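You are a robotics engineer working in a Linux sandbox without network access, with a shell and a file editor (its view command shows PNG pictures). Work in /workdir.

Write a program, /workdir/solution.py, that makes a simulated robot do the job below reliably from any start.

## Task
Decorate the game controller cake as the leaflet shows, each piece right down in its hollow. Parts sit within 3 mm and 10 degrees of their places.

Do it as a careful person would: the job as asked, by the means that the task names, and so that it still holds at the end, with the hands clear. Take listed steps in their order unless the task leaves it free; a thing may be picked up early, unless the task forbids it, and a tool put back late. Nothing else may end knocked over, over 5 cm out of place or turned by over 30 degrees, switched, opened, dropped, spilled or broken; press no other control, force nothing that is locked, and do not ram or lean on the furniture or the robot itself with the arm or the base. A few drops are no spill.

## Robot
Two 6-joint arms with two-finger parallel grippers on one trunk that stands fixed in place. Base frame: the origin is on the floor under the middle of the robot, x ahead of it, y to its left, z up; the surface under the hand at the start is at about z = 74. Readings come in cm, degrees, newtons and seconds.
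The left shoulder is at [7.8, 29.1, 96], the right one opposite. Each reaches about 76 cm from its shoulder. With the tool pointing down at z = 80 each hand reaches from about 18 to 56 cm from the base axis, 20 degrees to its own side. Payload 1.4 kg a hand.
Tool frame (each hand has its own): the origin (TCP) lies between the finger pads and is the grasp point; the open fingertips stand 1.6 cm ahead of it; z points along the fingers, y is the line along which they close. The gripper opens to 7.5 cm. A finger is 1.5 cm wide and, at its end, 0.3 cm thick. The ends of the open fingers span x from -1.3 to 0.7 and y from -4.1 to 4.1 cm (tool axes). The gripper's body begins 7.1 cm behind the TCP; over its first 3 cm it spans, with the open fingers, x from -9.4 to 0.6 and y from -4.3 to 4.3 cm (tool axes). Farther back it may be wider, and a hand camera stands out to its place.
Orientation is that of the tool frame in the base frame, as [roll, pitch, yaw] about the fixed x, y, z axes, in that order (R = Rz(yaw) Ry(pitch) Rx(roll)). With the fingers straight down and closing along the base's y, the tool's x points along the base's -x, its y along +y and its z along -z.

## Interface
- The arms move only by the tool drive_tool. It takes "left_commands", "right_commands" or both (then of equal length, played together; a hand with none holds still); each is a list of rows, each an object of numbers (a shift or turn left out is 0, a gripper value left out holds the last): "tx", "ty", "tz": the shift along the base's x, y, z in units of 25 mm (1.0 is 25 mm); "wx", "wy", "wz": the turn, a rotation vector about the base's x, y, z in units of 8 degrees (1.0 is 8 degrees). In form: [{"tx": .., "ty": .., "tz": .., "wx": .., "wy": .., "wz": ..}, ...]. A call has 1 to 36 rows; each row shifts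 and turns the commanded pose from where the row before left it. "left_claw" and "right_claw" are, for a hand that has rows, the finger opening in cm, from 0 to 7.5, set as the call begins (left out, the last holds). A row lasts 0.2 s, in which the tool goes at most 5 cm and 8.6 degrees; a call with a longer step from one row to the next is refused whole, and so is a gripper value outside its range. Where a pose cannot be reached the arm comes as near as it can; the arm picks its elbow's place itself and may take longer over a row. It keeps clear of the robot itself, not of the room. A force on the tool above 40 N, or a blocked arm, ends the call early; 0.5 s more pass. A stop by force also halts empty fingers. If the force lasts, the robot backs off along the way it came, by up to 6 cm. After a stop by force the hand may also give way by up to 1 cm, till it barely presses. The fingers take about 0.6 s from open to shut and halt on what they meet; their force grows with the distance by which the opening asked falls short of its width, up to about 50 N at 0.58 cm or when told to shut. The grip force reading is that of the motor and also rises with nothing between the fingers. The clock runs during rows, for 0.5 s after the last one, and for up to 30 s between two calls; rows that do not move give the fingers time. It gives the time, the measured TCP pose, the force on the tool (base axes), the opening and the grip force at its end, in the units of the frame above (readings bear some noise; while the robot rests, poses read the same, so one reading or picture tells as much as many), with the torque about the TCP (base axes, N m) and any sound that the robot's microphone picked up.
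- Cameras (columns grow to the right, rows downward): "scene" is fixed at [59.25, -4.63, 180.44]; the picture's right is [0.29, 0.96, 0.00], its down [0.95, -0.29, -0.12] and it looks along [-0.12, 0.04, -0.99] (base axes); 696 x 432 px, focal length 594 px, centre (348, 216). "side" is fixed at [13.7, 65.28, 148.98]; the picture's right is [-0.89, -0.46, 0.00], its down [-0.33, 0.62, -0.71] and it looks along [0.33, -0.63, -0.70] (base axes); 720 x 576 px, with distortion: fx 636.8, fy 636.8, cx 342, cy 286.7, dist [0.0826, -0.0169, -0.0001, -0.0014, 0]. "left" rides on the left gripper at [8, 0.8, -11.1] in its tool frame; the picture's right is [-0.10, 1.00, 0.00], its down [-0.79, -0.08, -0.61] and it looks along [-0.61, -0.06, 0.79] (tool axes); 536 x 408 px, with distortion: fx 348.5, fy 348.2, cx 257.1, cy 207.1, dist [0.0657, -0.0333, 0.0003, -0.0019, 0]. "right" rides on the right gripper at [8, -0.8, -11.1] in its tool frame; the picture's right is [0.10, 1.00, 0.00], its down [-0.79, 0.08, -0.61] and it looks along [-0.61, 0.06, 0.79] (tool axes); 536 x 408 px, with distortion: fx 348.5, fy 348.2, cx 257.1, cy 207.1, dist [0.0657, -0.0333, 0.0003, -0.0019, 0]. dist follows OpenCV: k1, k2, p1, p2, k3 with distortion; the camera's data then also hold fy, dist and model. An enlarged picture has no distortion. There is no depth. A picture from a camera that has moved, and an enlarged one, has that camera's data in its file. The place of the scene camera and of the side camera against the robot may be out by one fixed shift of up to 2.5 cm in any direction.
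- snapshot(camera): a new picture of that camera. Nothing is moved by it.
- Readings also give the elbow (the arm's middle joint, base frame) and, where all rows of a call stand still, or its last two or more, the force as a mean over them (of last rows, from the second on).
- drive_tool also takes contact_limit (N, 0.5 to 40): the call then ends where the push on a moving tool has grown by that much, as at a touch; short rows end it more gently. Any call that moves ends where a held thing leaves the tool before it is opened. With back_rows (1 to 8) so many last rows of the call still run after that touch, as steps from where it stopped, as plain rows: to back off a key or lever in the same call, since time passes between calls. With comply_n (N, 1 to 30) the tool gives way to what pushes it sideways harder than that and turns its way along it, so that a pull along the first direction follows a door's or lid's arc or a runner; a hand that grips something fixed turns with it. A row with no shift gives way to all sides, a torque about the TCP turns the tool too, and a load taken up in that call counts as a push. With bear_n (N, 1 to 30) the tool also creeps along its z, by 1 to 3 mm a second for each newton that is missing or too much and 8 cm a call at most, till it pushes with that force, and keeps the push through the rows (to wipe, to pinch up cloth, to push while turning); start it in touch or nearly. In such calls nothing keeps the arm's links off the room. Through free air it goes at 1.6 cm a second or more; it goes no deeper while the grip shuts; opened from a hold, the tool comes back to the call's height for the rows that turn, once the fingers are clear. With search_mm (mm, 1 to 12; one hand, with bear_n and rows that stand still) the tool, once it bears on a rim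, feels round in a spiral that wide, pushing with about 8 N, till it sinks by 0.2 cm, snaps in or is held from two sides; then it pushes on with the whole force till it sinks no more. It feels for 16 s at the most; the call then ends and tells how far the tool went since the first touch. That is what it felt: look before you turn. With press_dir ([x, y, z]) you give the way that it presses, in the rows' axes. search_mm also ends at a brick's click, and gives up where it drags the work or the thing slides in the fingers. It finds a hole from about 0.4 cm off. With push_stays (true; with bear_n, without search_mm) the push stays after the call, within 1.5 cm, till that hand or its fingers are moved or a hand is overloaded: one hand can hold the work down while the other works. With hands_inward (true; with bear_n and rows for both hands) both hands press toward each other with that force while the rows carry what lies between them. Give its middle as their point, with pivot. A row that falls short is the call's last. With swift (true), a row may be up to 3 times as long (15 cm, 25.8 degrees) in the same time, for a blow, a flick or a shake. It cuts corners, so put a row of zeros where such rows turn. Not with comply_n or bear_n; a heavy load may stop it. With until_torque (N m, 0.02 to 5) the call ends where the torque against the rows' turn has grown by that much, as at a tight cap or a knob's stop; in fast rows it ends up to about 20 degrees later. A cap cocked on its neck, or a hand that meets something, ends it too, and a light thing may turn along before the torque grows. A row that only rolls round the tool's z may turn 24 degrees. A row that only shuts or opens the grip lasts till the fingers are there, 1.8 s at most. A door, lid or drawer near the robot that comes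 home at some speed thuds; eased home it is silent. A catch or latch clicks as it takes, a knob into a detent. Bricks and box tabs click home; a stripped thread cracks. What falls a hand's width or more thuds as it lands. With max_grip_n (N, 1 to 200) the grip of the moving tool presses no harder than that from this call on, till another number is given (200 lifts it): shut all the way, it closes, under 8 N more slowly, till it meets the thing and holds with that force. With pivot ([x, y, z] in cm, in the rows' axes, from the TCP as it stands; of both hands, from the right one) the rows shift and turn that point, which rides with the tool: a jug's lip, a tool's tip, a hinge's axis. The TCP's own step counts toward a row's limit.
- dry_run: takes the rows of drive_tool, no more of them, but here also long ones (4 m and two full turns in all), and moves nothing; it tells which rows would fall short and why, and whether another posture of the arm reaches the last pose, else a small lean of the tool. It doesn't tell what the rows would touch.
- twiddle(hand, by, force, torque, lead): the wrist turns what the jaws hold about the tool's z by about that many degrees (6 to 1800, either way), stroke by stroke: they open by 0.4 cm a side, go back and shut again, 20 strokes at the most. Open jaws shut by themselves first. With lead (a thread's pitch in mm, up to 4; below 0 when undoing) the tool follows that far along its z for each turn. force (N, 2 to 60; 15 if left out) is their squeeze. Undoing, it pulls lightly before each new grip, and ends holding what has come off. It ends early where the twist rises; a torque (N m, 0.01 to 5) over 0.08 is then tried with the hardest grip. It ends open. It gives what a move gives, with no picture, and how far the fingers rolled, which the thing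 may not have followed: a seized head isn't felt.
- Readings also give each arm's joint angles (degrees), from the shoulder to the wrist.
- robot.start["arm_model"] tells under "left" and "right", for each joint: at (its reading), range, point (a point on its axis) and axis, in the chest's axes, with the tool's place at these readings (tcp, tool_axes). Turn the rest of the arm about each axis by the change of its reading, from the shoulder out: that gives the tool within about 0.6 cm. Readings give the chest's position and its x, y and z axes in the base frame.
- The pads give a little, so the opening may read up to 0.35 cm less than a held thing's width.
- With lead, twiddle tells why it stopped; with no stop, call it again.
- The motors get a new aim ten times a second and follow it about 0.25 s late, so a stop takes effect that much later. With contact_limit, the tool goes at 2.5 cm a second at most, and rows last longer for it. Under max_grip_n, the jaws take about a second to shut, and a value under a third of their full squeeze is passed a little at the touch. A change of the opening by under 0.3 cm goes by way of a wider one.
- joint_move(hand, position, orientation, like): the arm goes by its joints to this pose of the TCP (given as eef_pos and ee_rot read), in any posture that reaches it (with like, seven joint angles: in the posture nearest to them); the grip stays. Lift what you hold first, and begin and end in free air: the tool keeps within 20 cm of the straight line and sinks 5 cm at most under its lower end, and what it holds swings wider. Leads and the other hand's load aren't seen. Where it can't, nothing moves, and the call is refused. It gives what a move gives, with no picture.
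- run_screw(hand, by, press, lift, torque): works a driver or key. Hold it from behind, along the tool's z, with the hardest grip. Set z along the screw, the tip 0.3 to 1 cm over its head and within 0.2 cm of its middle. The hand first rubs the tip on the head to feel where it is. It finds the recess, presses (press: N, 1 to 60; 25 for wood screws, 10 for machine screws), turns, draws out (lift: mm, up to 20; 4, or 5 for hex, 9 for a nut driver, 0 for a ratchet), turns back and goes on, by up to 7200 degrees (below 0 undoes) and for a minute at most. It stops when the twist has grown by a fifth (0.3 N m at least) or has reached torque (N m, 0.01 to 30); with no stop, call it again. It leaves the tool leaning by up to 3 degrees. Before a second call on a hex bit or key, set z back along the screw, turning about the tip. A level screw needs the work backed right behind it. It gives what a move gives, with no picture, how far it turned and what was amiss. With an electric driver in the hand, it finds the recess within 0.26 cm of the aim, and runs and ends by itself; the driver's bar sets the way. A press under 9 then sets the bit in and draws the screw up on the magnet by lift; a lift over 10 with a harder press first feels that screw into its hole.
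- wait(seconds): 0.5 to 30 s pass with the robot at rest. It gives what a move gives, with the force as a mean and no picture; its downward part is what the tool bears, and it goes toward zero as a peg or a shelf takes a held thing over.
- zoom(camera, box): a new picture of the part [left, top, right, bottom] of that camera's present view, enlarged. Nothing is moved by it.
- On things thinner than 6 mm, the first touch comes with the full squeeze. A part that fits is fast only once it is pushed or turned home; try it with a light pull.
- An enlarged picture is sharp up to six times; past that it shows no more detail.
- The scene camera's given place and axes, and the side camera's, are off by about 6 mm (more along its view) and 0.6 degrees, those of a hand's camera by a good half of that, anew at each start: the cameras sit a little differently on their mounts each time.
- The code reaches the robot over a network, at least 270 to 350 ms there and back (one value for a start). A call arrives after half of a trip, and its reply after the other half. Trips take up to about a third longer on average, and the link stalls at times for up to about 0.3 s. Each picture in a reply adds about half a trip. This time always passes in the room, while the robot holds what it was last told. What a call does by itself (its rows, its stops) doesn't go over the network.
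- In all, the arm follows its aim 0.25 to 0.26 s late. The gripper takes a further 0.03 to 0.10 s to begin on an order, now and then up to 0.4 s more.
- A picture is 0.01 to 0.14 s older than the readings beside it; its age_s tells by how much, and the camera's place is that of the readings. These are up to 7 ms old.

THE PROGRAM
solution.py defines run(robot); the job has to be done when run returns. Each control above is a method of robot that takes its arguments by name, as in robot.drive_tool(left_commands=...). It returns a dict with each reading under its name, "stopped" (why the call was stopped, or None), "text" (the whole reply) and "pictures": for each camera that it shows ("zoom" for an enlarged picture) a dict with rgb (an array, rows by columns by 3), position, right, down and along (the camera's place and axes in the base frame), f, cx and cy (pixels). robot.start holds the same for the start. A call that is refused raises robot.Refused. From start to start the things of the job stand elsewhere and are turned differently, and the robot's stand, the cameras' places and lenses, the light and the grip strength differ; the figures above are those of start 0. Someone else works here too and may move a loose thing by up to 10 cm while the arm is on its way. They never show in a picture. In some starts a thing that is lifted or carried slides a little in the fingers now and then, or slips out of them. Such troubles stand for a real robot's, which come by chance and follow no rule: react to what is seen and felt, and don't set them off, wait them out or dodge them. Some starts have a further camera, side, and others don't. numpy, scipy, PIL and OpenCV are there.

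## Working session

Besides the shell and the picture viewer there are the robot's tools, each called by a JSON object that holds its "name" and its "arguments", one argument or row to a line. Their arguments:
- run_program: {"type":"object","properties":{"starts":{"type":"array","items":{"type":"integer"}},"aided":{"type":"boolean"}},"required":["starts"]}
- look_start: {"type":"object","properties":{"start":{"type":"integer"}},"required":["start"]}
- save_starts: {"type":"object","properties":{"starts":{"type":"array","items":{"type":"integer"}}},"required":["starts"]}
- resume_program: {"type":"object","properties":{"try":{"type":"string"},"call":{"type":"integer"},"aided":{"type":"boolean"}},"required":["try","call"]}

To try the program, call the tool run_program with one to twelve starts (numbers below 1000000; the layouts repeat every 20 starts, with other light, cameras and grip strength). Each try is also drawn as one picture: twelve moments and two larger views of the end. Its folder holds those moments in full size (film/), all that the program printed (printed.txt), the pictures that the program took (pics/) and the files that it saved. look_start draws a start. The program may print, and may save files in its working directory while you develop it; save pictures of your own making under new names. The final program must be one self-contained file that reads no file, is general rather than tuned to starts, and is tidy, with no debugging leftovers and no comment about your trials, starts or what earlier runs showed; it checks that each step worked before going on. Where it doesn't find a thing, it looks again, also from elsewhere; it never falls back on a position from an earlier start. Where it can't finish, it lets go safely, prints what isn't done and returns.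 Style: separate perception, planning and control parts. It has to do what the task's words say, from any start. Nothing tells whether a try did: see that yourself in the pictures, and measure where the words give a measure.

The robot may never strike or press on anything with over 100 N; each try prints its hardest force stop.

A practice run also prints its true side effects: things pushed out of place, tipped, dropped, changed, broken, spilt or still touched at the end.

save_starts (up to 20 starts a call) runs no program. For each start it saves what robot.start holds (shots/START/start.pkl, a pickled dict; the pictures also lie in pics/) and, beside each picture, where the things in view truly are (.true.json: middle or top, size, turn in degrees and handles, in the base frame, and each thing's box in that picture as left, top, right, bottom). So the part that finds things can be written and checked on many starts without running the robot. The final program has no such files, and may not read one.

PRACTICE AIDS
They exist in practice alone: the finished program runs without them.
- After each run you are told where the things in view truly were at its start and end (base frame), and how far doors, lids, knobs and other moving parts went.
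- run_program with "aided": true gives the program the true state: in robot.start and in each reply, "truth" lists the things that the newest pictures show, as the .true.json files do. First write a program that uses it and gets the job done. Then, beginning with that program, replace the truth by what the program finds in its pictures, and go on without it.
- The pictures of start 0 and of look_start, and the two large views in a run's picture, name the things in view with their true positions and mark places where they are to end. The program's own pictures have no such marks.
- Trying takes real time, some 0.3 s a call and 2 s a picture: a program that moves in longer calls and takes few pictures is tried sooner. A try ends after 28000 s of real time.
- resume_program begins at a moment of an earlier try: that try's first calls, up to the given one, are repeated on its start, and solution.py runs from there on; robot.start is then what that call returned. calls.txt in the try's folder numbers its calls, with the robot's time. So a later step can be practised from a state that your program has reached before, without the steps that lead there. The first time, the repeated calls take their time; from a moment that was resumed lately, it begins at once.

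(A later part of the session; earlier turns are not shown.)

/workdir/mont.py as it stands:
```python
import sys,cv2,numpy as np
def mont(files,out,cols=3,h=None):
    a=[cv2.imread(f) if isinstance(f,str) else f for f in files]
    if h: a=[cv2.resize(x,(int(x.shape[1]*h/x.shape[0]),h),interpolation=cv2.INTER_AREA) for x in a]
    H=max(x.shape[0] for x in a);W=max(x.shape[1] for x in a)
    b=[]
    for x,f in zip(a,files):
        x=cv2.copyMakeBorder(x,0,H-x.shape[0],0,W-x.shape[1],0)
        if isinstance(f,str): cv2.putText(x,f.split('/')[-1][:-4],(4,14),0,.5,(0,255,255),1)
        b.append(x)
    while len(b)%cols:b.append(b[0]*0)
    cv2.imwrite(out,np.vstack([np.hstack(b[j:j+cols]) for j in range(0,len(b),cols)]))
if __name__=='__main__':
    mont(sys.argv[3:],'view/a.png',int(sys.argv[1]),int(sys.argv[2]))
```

```bash
cd /workdir && cat src/e_scene.py
```

```text
# =====================================================================================================================
# Perception, third part: the table, what stands on it, and where the pieces lie.
# =====================================================================================================================

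CELL, PLAN_CORNER = 0.25, np.array([5.0, -80.0])
PLAN = PLAN_CORNER + CELL * np.stack(np.meshgrid(np.arange(340), np.arange(640)), -1)  # rows along y, columns along x


def cells(points):
    """Index into a plan for points."""
    index = np.clip(np.rint((np.nan_to_num(points[..., :2]) - PLAN_CORNER) / CELL), 0, np.array(PLAN.shape[1::-1]) - 1)
    return index[..., 1].astype(int), index[..., 0].astype(int)


def at_level(level):
    return np.dstack([PLAN, level + np.zeros(PLAN.shape[:2])])


def footprint(points, convex=True):
    canvas = np.zeros(PLAN.shape[:2], np.uint8)
    fill(canvas, ((points[hull(points[:, :2])] if convex else points)[:, :2] - PLAN_CORNER) / CELL)
    return canvas > 0


def distances_from(region):
    return cv2.distanceTransform(np.uint8(~region), cv2.DIST_L2, 5) * CELL


def grown(region, margin):
    """A region of the plan with a margin added, or taken off where that is negative."""
    return distances_from(region) <= margin if margin > 0 else distances_from(~region) > -margin


def patches(region):
    """The connected patches of a region, largest first."""
    count, labels, stats, _ = cv2.connectedComponentsWithStats(np.uint8(region))
    return (labels == label for label in 1 + np.argsort(-stats[1:count, cv2.CC_STAT_AREA]))


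def clipped(points, normal, limit):
    """Points whose hull is the part of the given hull that lies short of a plane."""
    depth = points @ normal - limit
    near, far = depth <= 0, depth > 0
    part = depth[near, None] / (depth[near, None] - depth[far])
    return np.r_[points[near], (points[near, None] + part[..., None] * (points[far] - points[near, None])).reshape(-1, 3)]


class Scene:
    """The cake, the boards, the room's bounds and the pieces, as last seen."""

    def __init__(self, cake, views):
        self.cake, self.table = cake, cake[2, 3] - CAKE_HEIGHT
        self.boards, self.holders, self.pieces = [], [], []
        self.find_boards(views)
        self.find_holders(views)
        self.find_bounds(views)

    def votes(self, views, colours, level):
        """For each view, the share of the colours at each cell of the plan; NaN where it doesn't show the cell."""
        found = []
        for view in views:
            pixels = view.project(at_level(level))
            shown = view.shows(pixels, view.covered | view.mask([carry(self.cake, CAKE_BODY)]))
            found.append(np.where(shown, sampled(view.share(colours), pixels), np.nan))
        return np.array(found)

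    def fit_box(self, views, shape, colours, start):
        box, middle = Thing("box", shape, (colours,), start), start[:3, 3]
        sights = [Sight(view, self.hidden(view, middle, middle[2]), 0.15) for view in views
                  if view.shows(view.project(middle), view.covered)]
        if sights:
            box.pose = fit_thing(box, start, sights, firmness([0.5, 0.5, 0.02], np.array([0.02, 0.02, 3]) * DEG), 0.7).place
        return box

    def find_boards(self, views):
        teal = np.nansum(self.votes(views, "teal", self.table + BOARD.size[2]) - 0.5, 0) > 0
        for patch in itertools.islice(patches(grown(grown(teal, -0.6), 0.6)), 4):
            middle, sides, angle = cv2.minAreaRect(np.float32(PLAN[patch]))
            if min(sides) > 10 and max(sides) < 25:
                rotation = about(2, (angle + 90 * (sides[0] > sides[1])) * DEG)
                self.boards.append(self.fit_box(views, BOARD, "teal", pose(rotation, np.r_[middle, self.table + BOARD.size[2] / 2])))

    def find_holders(self, views):
        white = np.nansum(self.votes(views, "white", self.table + BOARD.size[2] + HOLDER.size[2]) - 0.5, 0) > 0
        for board in self.boards:
            starts = board.pose @ pose(yaws(4)) @ HOLDER_ON_BOARD
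            covers = [white[footprint(carry(start, HOLDER.points))].mean() for start in starts]
            if max(covers) > 0.45:
                self.holders.append(self.fit_box(views, HOLDER, "white", starts[np.argmax(covers)]))

    def find_bounds(self, views):
        """Finds the open table. Whatever is beyond it is taken to rise: steeply ahead, where the leaflet leans."""
        votes = self.votes(views, "wood tan teal brown orange pink green yellow red", self.table)
        clear = grown(footprint(carry(self.cake, TRAY)), 0.7) | (np.nan_to_num(votes).max(0) > 0.6)
        for board in self.boards:
            clear |= footprint(board.parts()[0])
        clear = next(patches(grown(grown(clear, -0.7), 0.7)))
        clear = ndimage.binary_fill_holes(grown(grown(clear, 1.5), -1.5))
        known = clear | grown(grown(~clear & np.isfinite(votes).any(0), -1), 1)
        self.open = grown(clear, -0.5) & (PLAN[..., 0] < 82) & (np.abs(PLAN[..., 1]) < 75)
        clear = clear[tuple(ndimage.distance_transform_edt(~known, return_distances=False, return_indices=True))]
        clear |= (PLAN[..., 0] < 25) & (np.abs(PLAN[..., 1]) < 45)
        behind = PLAN[..., 0] - np.maximum.accumulate(np.where(clear, PLAN[..., 0], -100), 1)
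        self.bounds = np.float32(self.table + np.minimum(1.5 * behind, 100))

    def fixtures(self):
        """Convex parts of what isn't to be moved."""
        return [carry(self.cake, CAKE_BODY), carry(self.cake, TRAY)] + [box.parts()[0] for box in self.boards + self.holders]

    def ground(self):
        """Heights of all but the pieces."""
        heights, top = self.bounds.copy(), footprint(carry(self.cake, CAKE_TOP), False)
        layers = [(footprint(part), part[:, 2].max()) for part in self.fixtures()[1:]]
        layers += [(grown(top, 1.2), self.table + 2.2), (grown(top, 0.4), self.cake[2, 3])]
        for region, height in layers:
            heights[region] = np.maximum(heights[region], height)
        return heights

    def heights(self, without=None):
        heights = self.ground()
        for part in (part for piece in self.pieces if piece is not without for part in piece.parts()):
            region = footprint(part)
            heights[region] = np.maximum(heights[region], part[:, 2].max())
        return heights

    def hidden(self, view, point, floor, without=None):
        """What covers, in a view, a thing that stands at this point on this level."""
        away = unit((point - view.pose[:3, 3]) * [1, 1, 0])
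        parts = self.fixtures() + [part for piece in self.pieces if piece is not without for part in piece.parts()]
        parts = [clipped(part, away, point @ away) for part in parts if part[:, 2].max() > floor + 0.5]
        return view.covered | view.mask([part for part in parts if len(part) > 2], 0.1)

    def sightline(self, view, pixels, lift):
        """Where the rays through pixels first come within `lift` of the ground."""
        levels = self.table + np.array([CAKE_HEIGHT, BOARD.size[2] + HOLDER.size[2], BOARD.size[2], TRAY_HEIGHT, 0])
        ground, points = self.ground(), view.on_level(pixels, levels[-1] + lift)
        for level in levels[-2::-1]:
            higher = view.on_level(pixels, level + lift)
            points = np.where((np.abs(ground[cells(higher)] - level) < 0.05)[:, None], higher, points)
        return points

    def blotches(self, view, name, scale):
        """Middles, areas and lengths, in pixels, of what has the named piece's colour and isn't known to be something else."""
        parts = [part for piece in self.pieces if piece.sure and piece.name == name for part in piece.parts()]
        if name in ("bar", "cross"):
            parts += [carry(self.cake, TRAY)] + [holder.parts()[0] for holder in self.holders]
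        region = np.uint8((view.share(PIECES[name][1][0]) > 0.5) & ~view.covered & ~view.mask(parts, 0.2))
        _, _, stats, middles = cv2.connectedComponentsWithStats(cv2.morphologyEx(region, cv2.MORPH_OPEN, disc(0.3 * scale)))
        return middles[1:], stats[1:, cv2.CC_STAT_AREA], stats[1:, 2:4].max(1)

    def spot(self, view, name):
        """Places at which the view shows something like the named piece, each with a score from 0 to 1."""
        shape = PIECES[name][0]
        middles, areas, lengths = self.blotches(view, name, view.scale(view.on_level(view.size / 2, self.table)))
        if not len(middles):
            return []
        places = self.sightline(view, middles, shape.size[2] / 2 + shape.parts[0][:, 2].mean())
        scales = view.scale(places)
        scores = np.exp(-np.log(areas / scales ** 2 / shape.area()) ** 2 / 0.6)
        scores *= self.open[cells(places)] * (lengths / scales < 2 * shape.radius + 2.5)
        return [(place, score) for place, score in zip(places, scores) if score > 0.08]

    def pick_out(self, view, name, near, reach):
        """The pixel of what looks most like the named piece within `reach` of a place; None if nothing does."""
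        scale = view.scale(near)
        middles, areas, _ = self.blotches(view, name, scale)
        misses = np.linalg.norm(middles - view.project(near), axis=1) / scale
        costs = np.log(areas / scale ** 2 / PIECES[name][0].area()) ** 2 + (misses / reach) ** 2 + 100 * (misses > reach)
        return middles[np.argmin(costs)] if len(costs) and costs.min() < 4 else None

    def candidates(self, views, name):
        """Places where the views agree that the named piece may be, the likeliest first."""
        spots, found = [spot for view in views for spot in self.spot(view, name)], []
        while spots:
            places, scores = (np.array(column) for column in zip(*spots))
            near = np.linalg.norm(places[:, None, :2] - places[:, :2], axis=2) < 2.2
            group = near[np.argmax(near @ scores)]
            found.append((np.average(places[group], 0, scores[group]), scores[group].sum()))
            spots = [spot for spot, taken in zip(spots, group) if not taken]
        return found


def raising(axis):
    """The shortest turn that makes an axis point up."""
    way = np.cross(axis, EZ)
    return turn((unit(way) if way.any() else EX) * angle_between(axis, EZ))


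def apart(shape, first, second):
    """The angle between orientations of a shape, where those that look the same count as one."""
    if shape.round:
        return angle_between(first[..., 2], second[..., 2])
    traces = np.einsum("...ij,sij->...s", np.swapaxes(first, -1, -2) @ second, shape.alike)
    return np.arccos(np.clip((traces.max(-1) - 1) / 2, -1, 1))


def distinct(shape, rotations, angle):
    """Indices of those orientations that differ from all that were kept before them."""
    kept = []
    for index, rotation in enumerate(rotations):
        if not kept or apart(shape, rotations[kept], rotation).min() > angle:
            kept.append(index)
    return kept


@cache
def attitudes(shape):
    """Orientations in which a piece may lie or lean."""
    resting = np.concatenate([yaws(24) @ raising(rest) for rest in shape.rests])
    leaning = turn(24 * DEG * yaws(6)[:, :, 0])[:, None] @ resting
    rotations = np.r_[resting, leaning.reshape(-1, 3, 3)]
    return rotations[distinct(shape, rotations[:len(resting)], 10 * DEG) + [
        index for index in distinct(shape, rotations, 21 * DEG) if index >= len(resting)]]


def nearest_rest(shape, rotation):
    """The resting orientation nearest to this one, its number among the shape's rests, and the angle to it."""
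    if shape.round:
        level = unit(rotation[2] * [1, 1, 0] + 1e-9 * EX)
        ups = np.array([[rest[0] * level + rest[2] * EZ] for rest in shape.rests])
    else:
        ups = np.array([shape.alike @ rest for rest in shape.rests])
    rest, which = np.unravel_index(np.argmax(ups @ rotation[2]), ups.shape[:2])
    return raising(rotation @ ups[rest, which]) @ rotation, rest, angle_between(ups[rest, which], rotation[2])


class Patch:
    """The surroundings of a piece in a sight, shrunk, for trying many poses of it quickly."""

    DETAIL = 14  # pixels to the cm

    def __init__(self, sight, thing, place, reach):
        self.view, self.shape = sight.view, thing.shape
        self.shrink, self.middle = self.DETAIL / self.view.scale(place), self.view.project(place)
        self.inner, self.outer = (int(self.DETAIL * (1.25 * thing.shape.radius + extra)) for extra in (0, reach))
        steps = np.arange(-self.outer, self.outer + 1) / self.shrink
        grid = self.middle + np.stack(np.meshgrid(steps, steps), -1)
        share = np.minimum(sum(self.view.share(names) for names in set(thing.colours)), 1)
        self.gain = np.float32((sampled(share, grid) - 0.5) * self.view.shows(grid, sight.hidden))

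    def match(self, place):
        """How well the shape, turned as at this place, covers its colour at best, and the pixel of its middle there."""
        canvas, middle = np.zeros((2 * self.inner + 1,) * 2, np.uint8), self.view.project(place[:3, 3])
        for part in self.shape.parts:
            pixels = (self.view.project(carry(place, part)) - middle) * self.shrink + self.inner
            fill(canvas, pixels[hull(pixels)])
        _, score, _, corner = cv2.minMaxLoc(cv2.matchTemplate(self.gain, np.float32(canvas), cv2.TM_CCORR))
        return score / self.DETAIL ** 2, self.middle + (np.array(corner) + self.inner - self.outer) / self.shrink


def meeting_point(views, pixels, guess):
    """The point nearest to the rays through one pixel of each view, and to the guess where they leave it open."""
    across = [np.eye(3) - np.outer(ray, ray) for ray in map(View.rays, views, pixels)]
    pull = np.diag([1e-4, 1e-4, 0.004])
    return np.linalg.solve(sum(across) + pull, sum(a @ view.pose[:3, 3] for a, view in zip(across, views)) + pull @ guess)


def locate(scene, thing, views, near, reach=1.5):
    """Finds how a piece lies within `reach` of a place, from close views; the first of them counts as exact."""
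    shape, ground = thing.shape, scene.ground()
    floor = ground[cells(near)]
    sights = [Sight(view, scene.hidden(view, near, floor, thing), 0.001 if view is views[0] else 0.08) for view in views]
    around = [Patch(sight, thing, near, reach) for sight in sights]
    guesses = []
    for rotation in attitudes(shape):
        scores, pixels = zip(*(patch.match(pose(rotation, near)) for patch in around))
        middle = meeting_point(views, pixels, np.r_[near[:2], floor + shape.drop(rotation)])
        misses = sum(np.sum((view.project(middle) - pixel) ** 2) / view.scale(middle) ** 2 for view, pixel in zip(views, pixels))
        guesses.append((sum(scores) - 2 * misses, pose(rotation, middle)))
    starts = np.array([place for _, place in sorted(guesses, key=lambda guess: -guess[0])[:20]])
    starts = starts[distinct(shape, starts[:, :3, :3], 30 * DEG)[:4]]
    fits = [fit_thing(thing, start, sights, firmness(1, 12 * DEG)) for start in starts]
    merits = [fit.support - 0.002 * min(nearest_rest(shape, fit.place[:3, :3])[2] / DEG, 25) for fit in fits]
    return lay_down(thing, fits[np.argmax(merits)], sights, ground)


def lay_down(thing, fit, sights, ground):
    """The fit set level on the ground under it, if the sights bear that out; else the fit as it is."""
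    rotation, _, tilt = nearest_rest(thing.shape, fit.place[:3, :3])
    place = pose(rotation, fit.place[:3, 3])
    floors = np.unique(ground[footprint(carry(place, thing.shape.points))])
    gaps = place[2, 3] - thing.shape.drop(rotation) - floors
    if tilt > 12 * DEG or not len(gaps):
        return fit
    gap = gaps[np.argmin(np.abs(gaps))]
    firm = firmness([1, 1, 0.07 if abs(gap) < 0.45 else 1], np.array([0.2, 0.2, 10]) * DEG)
    level = fit_thing(thing, place, sights, firm, 0.25, shifted(place, -gap * EZ))
    return level if level.support > fit.support - 0.1 else fit


def refit(thing, start, sights, firm, reach, turn_axis):
    """Fits a thing that is expected at a pose, but may have shifted by up to `reach` and turned a little about an axis."""
    fit = fit_thing(thing, start, sights, firm)
    if min(fit.supports) > 0.7:
        return fit
    around, fits = [Patch(sight, thing, start[:3, 3], reach) for sight in sights], [fit]
    for angle in (0, -15, 15):
        place = nudged(start, np.r_[0, 0, 0, angle * DEG * turn_axis])
        pixels = [patch.match(place)[1] for patch in around]
        place[:3, 3] = meeting_point([sight.view for sight in sights], pixels, start[:3, 3])
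        fits.append(fit_thing(thing, place, sights, firm))
    best = max(fits, key=lambda fit: fit.support)
    return best if best.support > fit.support + 0.04 else fit


def anchor(view, scene, guess, hidden, reach):
    """The view set right by the rims of the cake, and the cake's pose as it first showed; None if they don't show."""
    parts = [part for piece in scene.pieces if piece.sure for part in piece.parts()]
    hidden = view.mask([carry(guess @ inverse(scene.cake), part) for part in parts], 0.2) | hidden | view.covered
    fit, _ = fit_cake(view, guess, hidden, firmness(0.4, 0.5 * DEG), reach)
    return (view.anchored(fit.place, scene.cake), fit) if fit.support > 0.45 else (None, fit)
```

```bash
cd /workdir && cat src/g_planning.py
```

```text
# =====================================================================================================================
# Planning: where an arm can stand, how it gets there, from where it looks, and how it holds a piece.
# =====================================================================================================================

OPEN = 7.5
PICK_GAP, RELEASE_GAP = 0.65, 0.3  # between each open finger and the piece
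TRAVEL_GAP = 1.5
REGRASP_COST = 6.0


def balls(body, angles):
    """Middles and radii of balls that hold the arm; those of the links come first."""
    joints = body.kinematics.joints(angles)
    links = [joints[..., :3, :] + part * np.diff(joints, axis=-2) for part in (1 / 3, 2 / 3, 1)]
    middles = np.concatenate(links + [carry(body.tool(angles), HAND_BALLS[:, :3])], -2)
    return middles, np.r_[[LINK_RADIUS] * 9, HAND_BALLS[:, 3]]


def gap_between(first, second):
    distances = np.linalg.norm(first[0][..., None, :] - second[0], axis=-1)
    return (distances - first[1][:, None] - second[1]).min((-2, -1))


def between(start, goal, step):
    """Joint angles on the straight way to the goal, at most this angle apart; the start is left out."""
    return np.linspace(start, goal, int(np.abs(goal - start).max() / step) + 2)[1:]


def raised(angles, height):
    """Angles at which the tool is about so much higher and turned alike."""
    return angles + height / 42 * np.array([0, -1, 0, 1, 0, 0])


def over(limit, value):
    return np.maximum(value - limit, 0)


@dataclass
class Grasps:
    """Ways to hold a piece: poses of the tool in the piece's frame, with the width held and a cost for each."""

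    tools: np.ndarray
    widths: np.ndarray
    costs: np.ndarray

    def __getitem__(self, index):
        return Grasps(self.tools[index], self.widths[index], self.costs[index])


def on_pad(points, margin):
    near, far = finger_section(points[..., 2])[:2]
    return (points[..., 2] < FINGER[0, 0] - margin) & (points[..., 0] < near - margin) & (points[..., 0] > far + margin)


@cache
def grasps_of(shape):
    """All grasps in which the pads cover enough of a pinch and meet nothing else of the piece."""
    found = []
    for pinch in shape.pinches:
        face = lattice(*(np.unique(np.linspace(-half, half, 21)) for half in (pinch.half[0], 0, pinch.half[1])))
        bites = lattice(np.unique(pinch.half[0] * np.array([-0.7, 0, 0.7])), [0], pinch.half[1] * np.array([-1, -0.7, -0.35, 0, 0.35, 0.7, 1]))
        inner = [carry(inverse(pinch.frame), (part[:, None] * t + part * (1 - t)).reshape(-1, 3))
                 for part in shape.parts for t in (0.5, 0.8)]
        wider = np.unique(np.round([p * [1, 0, 1] for p in np.vstack(inner) if abs(p[1]) > pinch.width / 2 + 0.05], 1), axis=0)
        twofold = not shape.round and not pinch.frame[:3, 3].any()
        for rotation in about(1, np.arange(0, 180 if twofold else 360, 7.5) * DEG):
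            tools = pose(rotation, bites - 1.15 * rotation[:, 2])
            covered = on_pad(carry(inverse(tools), face), 0.05)
            spans = [np.linalg.norm(np.ptp(face[row], axis=0)) * (0.7 if pinch.half[0] else 1) if row.any() else 0
                     for row in covered]
            free = ~on_pad(carry(inverse(tools), wider.reshape(-1, 3)), -0.25).any(1)
            found += [(pinch.frame @ tool, pinch.width, pinch.cost + 5 * over(span, 0.85) + 0.4 * abs(bite[0]))
                      for tool, span, bite, clear in zip(tools, spans, bites, free) if clear and span > 0.38]
    return Grasps(*map(np.array, zip(*found)))


def levelled(shape, place):
    """The same place; a round shape is turned about its axis till its y is level."""
    if not shape.round or abs(place[2, 2]) > 0.999:
        return place
    return place @ pose(about(2, np.arctan2(place[2, 1], place[2, 0])))


def gripped(shape, relative):
    """The pose in the tool's frame that a piece takes when the flat pads close on it at this pose."""
    closing = relative[1, :3] * [1, 1, 0]
    axis = unit(closing if shape.round else closing * (np.abs(closing) == np.abs(closing).max()))
    way = np.cross(relative[:3, :3] @ axis, EY)
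    return pose(turn(unit(way) * np.arcsin(np.linalg.norm(way))) @ relative[:3, :3], relative[:3, 3] * [1, 0, 1])


@dataclass
class Stances:
    """For each grasp, the best joint angles at which it holds a piece at some place, that place, and their cost."""

    costs: np.ndarray
    angles: np.ndarray
    places: np.ndarray


class Planner:
    """Plans among what a scene holds, leaving out the piece that is being handled."""

    MARGINS = (0, 0.25, 0.5, 0.75, 1.25, 2, 3)

    def __init__(self, scene, piece=None):
        self.scene, self.piece = scene, piece
        heights = scene.heights(piece)
        self.layers = [cv2.dilate(heights, disc(margin / CELL)) for margin in self.MARGINS]
        self.walls = distances_from(heights > scene.table + 30)

    def clearance(self, points):
        """How far points are from the things under and beside them, up to the widest margin."""
        index, height = np.ravel_multi_index(cells(points), PLAN.shape[:2]), np.float32(points[..., 2])
        gap = np.minimum(height - self.layers[0].take(index), self.MARGINS[-1])
        for layer, margin in zip(self.layers[1:], self.MARGINS):
            gap = np.minimum(gap, np.maximum(height - layer.take(index), margin + CELL / 2))
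        return gap

    def gaps(self, body, angles, openings):
        """Clearance of the fingertips, and of the rest of the arm, which needs more the farther back it is."""
        gaps = self.clearance(carry(body.tool(angles), gripper_points(openings)))
        gaps = gaps - 0.04 * over(2, np.linalg.norm(gripper_points(0), axis=-1))
        links = self.walls[cells(body.kinematics.joints(angles))].min(-1) - LINK_RADIUS
        return gaps[..., :TIP_POINTS].min(-1), np.minimum(gaps[..., TIP_POINTS:].min(-1), links)

    def headroom(self, arm, path):
        """Clearance of the arm and its load along a path, as if the whole table were as high as the cake."""
        tools = arm.body.tool(path)
        points = carry(tools, np.r_[gripper_points(arm.opening), arm.load_points()])
        return np.min([*self.gaps(arm.body, path, arm.opening), points[..., 2].min(-1) - self.scene.cake[2, 3],
                       self.clearance(points[:, len(GRIPPER_SURFACE[0]) - 1:]).min(-1)], 0)

    def ascent(self, arm, angles):
        """Joint angles on the way straight up from these, till the arm is free to travel."""
        path = arm.body.angles(shifted(arm.body.tool(angles), np.arange(0, 14, 0.5)[:, None] * EZ))
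        path = path[:max(1, np.argmin(np.r_[arm.body.kinematics.room(path).min(-1) > -6 * DEG, False]))]
        return path[:1 + np.argmax(np.r_[self.headroom(arm, path)[:-1] > TRAVEL_GAP + 0.2, True])]

    def is_clear(self, arm, path):
        gap, room = self.headroom(arm, path), arm.body.kinematics.room(path).min(-1)
        from_other = gap_between(balls(arm.body, path), balls(arm.other.body, arm.other.angles))
        return (gap.min() >= min(TRAVEL_GAP, gap[0] - 0.1, gap[-1] - 0.1) and room.min() >= min(0, room[0], room[-1]) - 1e-6
                and from_other.min() >= min(1.0, from_other[0] - 0.1))

    def route(self, arm, goal):
        """Corners of a clear way to the goal, as low as can be; None if there is none."""
        start = arm.angles
        ways = [[goal]] + [[raised(start, up), raised(goal, down), goal] for up, down in
                           sorted(itertools.product((0, 3, 6, 10, 15), repeat=2), key=sum)[1:]]
        ways += [[raised(start, up), arm.home, raised(goal, down), goal] for up, down in itertools.product((0, 5, 12), repeat=2)]
        for corners in ways:
            path = np.vstack([start] + [between(a, b, 1.2 * DEG) for a, b in zip([start] + corners, corners)])
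            if self.is_clear(arm, path):
                return corners
        return None

    def viewpoints(self, arm, target, radius, cost, others):
        """Joint angles from which the arm's camera sees a target of this radius, the best first.

        The cost is a function of the directions of view and of the distances. `others` are the other arm's angles.
        """
        body, toward = arm.body, target - arm.body.kinematics.base
        headings = np.arctan2(toward[1], toward[0]) + np.arange(-105, 106, 15) * DEG
        rotations = about(2, headings)[:, None] @ about(1, np.arange(15, -50, -7.5) * DEG) @ Kinematics.DOWN
        looks = unit([(0, -0.33, 1), (0.35, -0.36, 1), (-0.35, -0.36, 1), (0, -0.05, 1)][:3 + (arm.opening > 7)])
        rotations, looks, distances = map(np.array, zip(*itertools.product(rotations.reshape(-1, 3, 3), looks, (19, 23, 28, 34, 42, 50))))
        rays = (rotations @ body.mount[:3, :3] @ looks[..., None])[..., 0]
        angles = body.angles(pose(rotations, target - distances[:, None] * rays - rotations @ body.mount[:3, 3]))
        room = body.kinematics.room(angles).min(-1)
        costs = cost(rays, distances) + np.abs(looks[:, 0]) + 0.5 * np.abs(angles - arm.angles).max(-1) + np.exp(-room / (8 * DEG))
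        order = np.argsort(np.where(room > 4 * DEG, costs, np.inf))[:min(900, np.sum(room > 4 * DEG))]
        angles, rays, costs = angles[order], rays[order], costs[order]
        line = target - rays[:, None] * (radius + np.arange(0.5, 19, 0.7))[:, None]
        middles, radii = balls(arm.other.body, others)
        costs += 8 * over(np.minimum(self.clearance(line).min(1), gap_between((line, np.zeros(27)), (middles[:-4], radii[:-4]))), 1.0)
        costs += 2 * over(gap_between((line, np.zeros(27)), (middles[-3:], radii[-3:])), 0)
        free = (self.headroom(arm, angles) > TRAVEL_GAP + 0.5) & (gap_between(balls(body, angles), (middles, radii)) > 3)
        return angles[free][np.argsort(costs[free])]


class Handling(Planner):
    """Plans how one piece gets into one hollow, by way of the table where it needs a new grasp or the other hand."""

    def __init__(self, scene, arms, piece, hollow):
        super().__init__(scene, piece)
        self.arms, self.hollow, self.shape, self.grasps = arms, hollow, piece.shape, grasps_of(piece.shape)

    def stances(self, arm, places, grasps, gap, exact=False):
        """The best stances for holding a piece at any of the places with the fingers this much apart from it.

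        An exact stance is one for fine work, with a well bent elbow and the camera high enough to see.
        """
        body, kinematics = arm.body, arm.body.kinematics
        places = (np.reshape(places, (-1, 1, 4, 4)) @ pose(self.shape.alike)).reshape(-1, 4, 4)
        slants, downs = (places[:, 2, :3] @ grasps.tools[:, :3, axis].T for axis in (1, 2))
        which, grasp = np.nonzero((np.abs(slants) < np.sin(22 * DEG)) & (downs < -np.cos((48 if exact else 55) * DEG)))
        tools, openings = places[which] @ grasps.tools[grasp], np.minimum(grasps.widths[grasp] + 2 * gap, OPEN)
        keep = self.clearance(carry(tools, gripper_points(openings, 4))).min(-1, initial=1) > 0.12
        which, grasp, tools, openings = which[keep], grasp[keep], tools[keep], openings[keep]
        angles, above = body.angles(tools), body.angles(shifted(tools, 4 * EZ))
        room = np.minimum(kinematics.room(angles), kinematics.room(above)).min(-1, initial=1)
        keep = room > 3 * DEG
        which, grasp, angles, room, openings = which[keep], grasp[keep], angles[keep], room[keep], openings[keep]
        tips, rest = self.gaps(body, angles, openings)
        bend, lean = angles[:, 2] - kinematics.crank, np.arccos(-downs[which, grasp])
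        costs = (4 * np.exp(-tips / 0.25) + 4 * np.exp(-rest / 0.4) + 2 * np.exp(-room / (8 * DEG))
                 + (slants[which, grasp] / 0.2) ** 2 + (1 + 2 * exact) * (over(bend, 50 * DEG) / (25 * DEG)) ** 2
                 + exact * (over(25 * DEG, lean) / (16 * DEG)) ** 2 + 0.3 * lean + 0.15 * np.abs(angles[:, 4:]).sum(1))
        hand = (carry(body.tool(angles), HAND_BALLS[:, :3]), HAND_BALLS[:, 3])
        costs[(tips < 0.12) | (rest < 0.2) | (gap_between(hand, balls(arm.other.body, arm.other.home)) < 2)] = np.inf
        count = len(grasps.costs)
        best = Stances(np.full(count, np.inf), np.zeros((count, 6)), np.zeros((count, 4, 4)))
        order = np.argsort(-costs)
        best.costs[grasp[order]], best.angles[grasp[order]] = costs[order], angles[order]
        best.places[grasp[order]] = places[which[order]]
        return best

    def insertions(self, arm, grasps):
        return self.stances(arm, shifted(self.scene.cake @ self.hollow.seat(), 0.25 * EZ), grasps, RELEASE_GAP, True)

    def free_spots(self):
        """Points on the table or a board, clear of everything, within easy reach of one arm or of both."""
        heights, scene = self.layers[0], self.scene
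        flat = (cv2.dilate(heights, disc(1)) - heights < 0.1) & (heights < scene.table + 1.1) & scene.open
        space = distances_from(~flat | footprint(carry(scene.cake, TRAY)))
        merit = 2 * np.minimum(space, 6) + np.minimum(distances_from(heights > scene.table + 3), 13)
        merit, spots = np.where(space > self.shape.radius + 1.2, merit, -np.inf), []
        reaches = [np.abs(np.linalg.norm(PLAN - arm.body.kinematics.base[:2], axis=-1) - 34) for arm in self.arms]
        for reach in 2 * (reaches + [np.max(reaches, 0)]):
            index = np.unravel_index(np.argmax(merit - 0.7 * reach), merit.shape)
            if np.isfinite(merit[index]):
                spots.append(np.r_[PLAN[index], heights[index]])
                merit = np.where(np.linalg.norm(PLAN - PLAN[index], axis=-1) < 7, -np.inf, merit)
        return spots

    def layovers(self):
        """Poses in which the piece can be left, each followed by leaning poses that fall into it, and their costs."""
        shape, spots, found = self.shape, self.free_spots(), []
        for number, rest in enumerate(shape.rests[:2]):
            rotations = yaws(12) @ raising(rest)
            wobbly = shape is STICK and number == 0
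            for spot, rotation in itertools.product(spots, rotations[distinct(shape, rotations, 10 * DEG)]):
                axes = [axis for axis in rotation.T[:2] if abs(axis[2]) < 0.1 and not wobbly]
                leaning = np.array([rotation] + [turn(way * 13 * DEG * axis) @ rotation for axis in axes for way in (-1, 1)])
                found.append((pose(leaning, spot + shape.drop(leaning)[:, None] * EZ), REGRASP_COST * (1 + wobbly)))
        return found

    def puts(self, arm, places, grasps):
        """Stances for leaving the piece at a layover: level if that is as easy, else leaning."""
        level, leaning = (self.stances(arm, some, grasps, PICK_GAP) for some in (places[:1], places[1:]))
        better = leaning.costs + 1 < level.costs
        return level.costs, Stances(np.where(better, leaning.costs + 1, level.costs),
                                    np.where(better[:, None], leaning.angles, level.angles),
                                    np.where(better[:, None, None], leaning.places, level.places))

    @cached_property
    def direct(self):
        """For each arm and grasp, what it costs to put the piece straight into the hollow."""
        return np.array([self.insertions(arm, self.grasps).costs for arm in self.arms])

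    @cached_property
    def prospects(self):
        """The layovers with what it costs from each till the piece is in, and that cost for each arm and grasp."""
        layovers, onward = self.layovers(), self.direct
        if not layovers:
            return [], onward
        both = [[self.puts(arm, places, self.grasps) for arm in self.arms] for places, _ in layovers]
        picks, puts = np.moveaxis([[(pick, put.costs) for pick, put in row] for row in both], 2, 0)
        for _ in range(3):
            values = np.array([cost for _, cost in layovers]) + (picks + self.grasps.costs + onward).min((1, 2))
            onward = np.minimum(self.direct, (puts + values[:, None, None]).min(0))
        return [(places, value) for (places, _), value in zip(layovers, values) if np.isfinite(value)], onward

    def choose_grasp(self):
        """The arm, its angles and the width of the grasp that leads to the hollow most easily; None if none does."""
        place = levelled(self.shape, self.piece.pose)
        askew = [nudged(place, np.r_[0, 0, 0, tilt * way + 5 * DEG * EZ * (index % 2)])
                 for tilt in (7 * DEG, 14 * DEG) for index, way in enumerate(yaws(10)[:, :, 0])]
        for places in (place, askew):
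            picks = [self.stances(arm, places, self.grasps, PICK_GAP) for arm in self.arms]
            start = np.array([pick.costs for pick in picks]) + self.grasps.costs
            if start.min() < 8:
                break
        totals = start + self.direct
        if totals.min() > start.min() + 2 * REGRASP_COST:
            totals = start + self.prospects[1]
        number, grasp = np.unravel_index(np.argmin(totals), totals.shape)
        if np.isfinite(totals.min()):
            return self.arms[number], picks[number].angles[grasp], self.grasps.widths[grasp]
        return None

    def choose_destination(self, arm):
        """Where the arm should take what it holds: its angles, the piece's pose, and whether that is the hollow."""
        held = Grasps(inverse(arm.hold)[None], np.array([arm.width]), np.zeros(1))
        best = insertion = self.insertions(arm, held)
        cost = best.costs[0]
        if cost > 2 * REGRASP_COST:
            for places, value in self.prospects[0]:
                _, put = self.puts(arm, places, held)
                if put.costs[0] + value < cost:
                    best, cost = put, put.costs[0] + value
        return (best.angles[0], best.places[0], best is insertion) if np.isfinite(cost) else None
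```

```bash
cd /workdir && cat exp/devtail.py dev.py t18.py lay.py; ls exp runs data
```

```text
# ---------------- dev instrumentation ----------------
import pickle, time, traceback, functools
np.set_printoptions(precision=2,suppress=True,linewidth=200)
EVENTS=[]; COUNT=[0]; MOVES=[]; JOB=[None]; T0=time.time()
def _gs(self):
    return {k:v for k,v in self.__dict__.items() if k not in('image','features','shares','gripper','covered')}
View.__getstate__=_gs
View.__copy__=lambda self:(lambda v:(v.__dict__.update(self.__dict__),v)[1])(object.__new__(View))
def snap_scene(sc): return dict(cake=sc.cake.copy(),pieces=[(p.name,p.pose.copy(),p.sure) for p in sc.pieces])
def vinfo(v): return dict(n=v.n,pose=v.pose.copy(),tool=v.tool.copy(),focal=v.focal,centre=v.centre,opening=v.opening,tint=v.tint,other=v.other_arm,posture=v.posture,side=v.side)
def sinfo(s): return dict(view=vinfo(s.view),hidden=np.packbits(s.hidden),doubt=s.doubt,depth_doubt=s.depth_doubt,floor=s.floor)
def P(*a): print(f'[{COUNT[0]}]',*a,flush=True)
def wrap(owner,name,after=None,before=None):
    f=getattr(owner,name) if owner else globals()[name]
    def g(*a,**k):
        c=before(*a,**k) if before else None
        r=f(*a,**k)
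        if after: after(r,c,*a,**k)
        return r
    setattr(owner,name,g) if owner else globals().__setitem__(name,g)
def a_look(v,c,arm,*a,**k): COUNT[0]+=1; v.n=COUNT[0]; v.side=arm.side; EVENTS.append(('look',vinfo(v)))
wrap(Arm,'look',a_look)
wrap(Arm,'follow',lambda r,c,arm,corners,*a,**k: MOVES.append((arm.side,c[0],np.array(corners),arm.angles,c[1],a,COUNT[0])),lambda arm,*a,**k:(arm.angles,arm.lags.copy()))
def dsc(f): return f"{f.place[:3,3]} tilt {angle_between(f.place[:3,2],EZ)/DEG:.0f} s{np.round(f.supports,2)} n{f.seen}"
def a_loc(f,c,scene,thing,views,near,reach=1.5):
    P('locate',thing.name,dsc(f),'el',[int(np.arcsin(-unit(near-v.pose[:3,3])[2])/DEG) for v in views]); EVENTS.append(('locate',dict(name=thing.name,views=[vinfo(v) for v in views],near=near,reach=reach,place=f.place,scene=snap_scene(scene),index=scene.pieces.index(thing) if thing in scene.pieces else None)))
wrap(None,'locate',a_loc)
def a_refit(f,c,thing,start,sights,firm,reach,axis):
    d=difference(f.place,start); P('refit',sys._getframe(2).f_code.co_name,d[:3],d[3:]/DEG,'s',np.round(f.supports,2),f.seen); EVENTS.append(('refit',dict(name=thing.name,start=start,sights=[sinfo(s) for s in sights],firm=firm,reach=reach,axis=axis,place=f.place,drifts=f.drifts,by=sys._getframe(2).f_code.co_name)))
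import sys
wrap(None,'refit',a_refit)
def a_anchor(r,c,view,scene,guess,hidden,reach):
    f=r[1]; EVENTS.append(('anchor',dict(view=vinfo(view),guess=guess,hidden=np.packbits(hidden),reach=reach,place=f.place,scene=snap_scene(scene),support=f.support)))
    if f.support<.7 or f.seen<40 or VERBOSE: P('  anchor',view.side,difference(f.place,guess)[:3],f'{f.support:.2f}',f.seen)
wrap(None,'anchor',a_anchor)
def a_meas(cake,c,job,arm,hollow,cakes,reach):
    R=inverse(cake)@arm.tool@arm.hold; P('  piece-seat',R[:3,3]-hollow.seat()[:3,3],'tilt %.1f'%(np.arccos(abs(R[2,2]))/DEG),'yaw %.1f'%(wrapped(4*np.arctan2(R[1,0],R[0,0]))/4/DEG))
wrap(Decorator,'measure',a_meas)
wrap(Arm,'trim',lambda r,c,arm,tool,*a:P('  trim',c[0],'->',difference(tool,arm.tool)[:3],len(MOVES)-c[1]),lambda arm,tool,*a:(difference(tool,arm.tool)[:3],len(MOVES)))
wrap(Arm,'slide',lambda r,c,arm,tool,step=1.2,learn=.4:P('  pressed',difference(tool,arm.tool)[:3]) if learn==0 else None)
wrap(Arm,'shut',lambda r,c,arm:P('shut',arm.side,arm.opening,'lean %.0f'%(np.arcsin(-arm.tool[2,0])/DEG)))
wrap(Handling,'choose_destination',lambda r,c,h,arm:P('dest',r and (r[1][:3,3],'tilt %.0f'%(angle_between(r[1][:3,2],EZ)/DEG),r[2],'bend %.0f'%((r[0][2]-arm.kinematics.crank)/DEG))))
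_ft=fit_thing
def fit_thing(thing,start,sights,firm,reach=.4,prior=None):
    f=_ft(thing,start,sights,firm,reach,prior)
    if sys._getframe(1).f_code.co_name=='verify':
        d=difference(f.place,start); P('verify',thing.name,d[:3],d[3:]/DEG,np.round(f.supports,2),f.seen); EVENTS.append(('refit',dict(name=thing.name,start=start,sights=[sinfo(s) for s in sights],firm=firm,reach=reach,axis=EZ,place=f.place,drifts=f.drifts,by='verify')))
    return f
wrap(Decorator,'__init__',lambda r,c,job,robot:JOB.__setitem__(0,job))
wrap(Decorator,'fill',None,lambda job,h:P('=====',h.piece,'t %.0f cpu %.0f'%(time.time()-T0,time.process_time())))
def a_survey(views,c,job):
    sc=job.scene; P('cake',sc.cake[:3,3],'%.1f'%np.degrees(np.arctan2(sc.cake[1,0],sc.cake[0,0])),len(sc.boards),len(sc.holders))
    EVENTS.append(('scene',dict(cake=sc.cake,boards=[b.pose for b in sc.boards],holders=[b.pose for b in sc.holders],open=np.packbits(sc.open),bounds=np.float16(sc.bounds-sc.table),views=[vinfo(v) for v in views],
      bodies={a.side:(a.body.mount,a.body.tint,a.body.errors) for a in job.arms})))
wrap(Lookout,'survey',a_survey)
_run=run
def run(robot):
    cv2.setNumThreads(1)
    try: _run(robot)
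    except Exception: traceback.print_exc(file=sys.stdout)
    finally:
        P('end t %.0f cpu %.0f'%(time.time()-T0,time.process_time()))
        st={k:(v if k!='pictures' else {c:{a:b for a,b in p.items() if a!='rgb'} for c,p in v.items()}) for k,v in robot.start.items()}
        pickle.dump(dict(events=EVENTS,moves=MOVES,start=st),open('ev.pkl','wb'))
import sys,glob,json,pickle,os,time
exec(compile(''.join(open(f).read() for f in sorted(glob.glob('/workdir/src/[a-z]_*.py'))),'/workdir/.all.py','exec'))
open('/workdir/.all.py','w').write(''.join(open(f).read() for f in sorted(glob.glob('/workdir/src/[a-z]_*.py'))))
from mont import mont
np.set_printoptions(precision=2,suppress=True,linewidth=170)
def rd(r,h): return pose(Rotation.from_euler('xyz',r[h+'_ee_rot'],degrees=True).as_matrix(),r[h+'_eef_pos'])
def loadpic(f):
    p={k:(np.array(v) if isinstance(v,list) else v) for k,v in json.load(open(f[:-4]+'.json')).items()}
    p['rgb']=cv2.imread(f)[...,::-1].copy(); p['file']=f; return p
def campose(p):
    u,_,vt=np.linalg.svd(np.c_[p['right'],p['down'],p['along']]); return pose(u@vt,p['position'])
def picfiles(run):
    return sorted([f for f in glob.glob(run+'/pics/*.png') if not os.path.basename(f).startswith('000')],key=lambda f:int(os.path.basename(f).split('_')[0]))
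def loadlog(run):
    L=pickle.load(open(run+'/log.pkl','rb')); fs=iter(picfiles(run))
    for e in L[1:]:
        for c,p in e[2].get('pictures',{}).items(): p['file']=next(fs)
    return L
SURVEYS=['data/s%d'%s for s in(29,24,33,35,37,39,20,25)]
def shots(run):
    L=loadlog(run); out=[]
    for name,kw,r,ex in L:
        if name=='zoom':
            p=loadpic(r['pictures']['zoom']['file']); out.append(dict(ex['tag'],pic=p))
    return L[0][2],out
def bgr(v,gain=1.3): return np.uint8(np.clip(v.image[...,::-1]*gain,0,255)).copy()
def dots(im,px,col=(0,255,0),r=0):
    for p in px:
        if np.abs(p).max()<5000: cv2.circle(im,(int(round(p[0])),int(round(p[1]))),r,col,-1)
    return im
def draw_thing(im,v,shape,place,col=(0,255,0)): return dots(im,v.project(carry(place,silhouette(v,shape,place)[0])),col)
def draw_cake(im,v,cake,col=(0,255,0)): return dots(im,rim_samples(v,cake,v.gripper)[1],col)
PAL=dict(wood=(90,140,180),tan=(60,170,220),purple=(200,70,130),teal=(160,150,70),blue=(200,50,0),white=(255,255,255),black=(0,0,0),brown=(20,50,100),pink=(200,130,255),red=(0,0,255),orange=(0,130,255),yellow=(0,255,255),green=(0,200,0))
def classes(v): return np.uint8(sum(v.shares[k][...,None]*np.array(PAL[k]) for k in v.shares))
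def load_views(run):
    st,S=shots(run); st['pictures']={h:loadpic(f'{run}/pics/000_{h}.png') for h in('left','right')} if os.path.exists(f'{run}/pics/000_left.json') else st['pictures']
    B={h:Body(h,st) for h in('left','right')}; V=[]
    for s in S:
        b=B[s['side']]; q=b.kinematics.solve(campose(s['pic'])@inverse(b.given_mount))
        v=View(s['pic'],b,np.r_[q,s['slack']],s['opening']); v.tag=s['tag']; v.side=s['side']; V.append(v)
    return st,B,V
def load_cal(run):
    st,B,V=load_views(run)
    cake,c=pickle.load(open(run+'/cal.pkl','rb'))
    for h in B: B[h].mount,B[h].tint,B[h].errors=c[h]
    for v in V: v.update()
    tr=[t for t in st['truth'] if 'controller' in t['name']][0]
    W=cake@inverse(pose(about(2,tr['yaw']*DEG),np.array(tr['centre'])+[0,0,3]))  # true world -> my world
    return st,B,V,cake,W
class Run:
    def __init__(s,run):
        s.run=run; d=pickle.load(open(run+'/ev.pkl','rb')); s.events,s.moves,s.start=d['events'],d['moves'],d['start']; s.files=picfiles(run)
        st=dict(s.start); s.B={h:Body(h,st) for h in('left','right')}
        e=[e for k,e in s.events if k=='scene']
        if e:
            s.sc=e[0]
            for h,b in s.B.items(): b.mount,b.tint,b.errors=s.sc['bodies'][h]
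    def of(s,kind): return [e for k,e in s.events if k==kind]
    def view(s,i):
        if isinstance(i,int): i=[e for e in s.of('look') if e['n']==i][0]
        v=View(loadpic(s.files[i['n']-1]),s.B[i['side']],i['posture'],i['opening'],i['other']); v.n=i['n']; v.side=i['side']
        if i['n']>16: v.pose,v.tool=i['pose'],i['tool']
        return v
    def sight(s,i):
        v=s.view(i['view']); return Sight(v,np.unpackbits(i['hidden'])[:v.gripper.size].reshape(v.gripper.shape)>0,i['doubt'],i['depth_doubt'],i['floor'])
    def scene(s,snap=None):
        sc=object.__new__(Scene); e=s.sc; sc.cake=e['cake']; sc.table=sc.cake[2,3]-6
        sc.boards=[Thing('box',BOARD,('teal',),p) for p in e['boards']]; sc.holders=[Thing('box',HOLDER,('white',),p) for p in e['holders']]
        sc.open=np.unpackbits(e['open'])[:PLAN[...,0].size].reshape(PLAN.shape[:2])>0; sc.bounds=np.float32(e['bounds'])+np.float32(sc.table); sc.pieces=[]
        if snap: sc.cake=snap['cake']; sc.pieces=[Thing(n,*PIECES[n],p,u) for n,p,u in snap['pieces']]
        return sc
from dev import *
R=Run(sys.argv[1]); lo,hi=int(sys.argv[2]),int(sys.argv[3])
np.set_printoptions(formatter={'float':lambda x:'%6.2f'%x})
for side,a,c,b,lags,args,n in R.moves:
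    if lo<=n<=hi: print(n,side[0],len(c),'want',(c[-1]-a)/DEG,'err',(b-c[-1])/DEG,'wid',(lags[1]-lags[0])/DEG)
print(R.moves[-1][4]/DEG)
from dev import *
def truth(s):
    best={}
    for f in sorted(glob.glob(f'shots/{s}/pics/*.true.json')):
        T=json.load(open(f))['things']
        for t in T: best[(t['name'],tuple(t['centre']))]=t
    return list(best.values())
if __name__=='__main__':
  for s in range(20):
    o=[]
    for t in truth(s):
        n=t['name'].replace('sugar ','').replace(' button','').replace('chocolate thumb ','').replace('controller ','').replace('button board','BB').replace('stick board','SB')
        c=t['centre']; o.append(f"{n}({c[0]:.0f},{c[1]:.0f},{c[2]-74:.1f})"+(f"y{t['yaw']:.0f}" if n in('cake','BB','SB') or 'leaf' in n else '')+(f"t{t['tilt']}" if t['tilt'] else ''))
    print(s,' '.join(o))
data:
close6
s20
s24
s25
s29
s33
s35
s37
s39

exp:
base.py
devtail.py
e2.py
e3.py
e4.py
e5.py
e6.py
e7.py
e8.py
e9.py
v0.py

runs:
002_start1
003_start9
004_start0
005_start0
005_start17
006_start0
007_start19
007_start9
008_start19
008_start9
009_start6
010_start0
011_start22
011_start9
012_start22
012_start9
013_start20
013_start23
013_start24
013_start33
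013_start35
013_start37
013_start39
014_start6
015_start20
015_start24
015_start25
015_start29
015_start33
015_start35
015_start37
015_start39
016_start10
```

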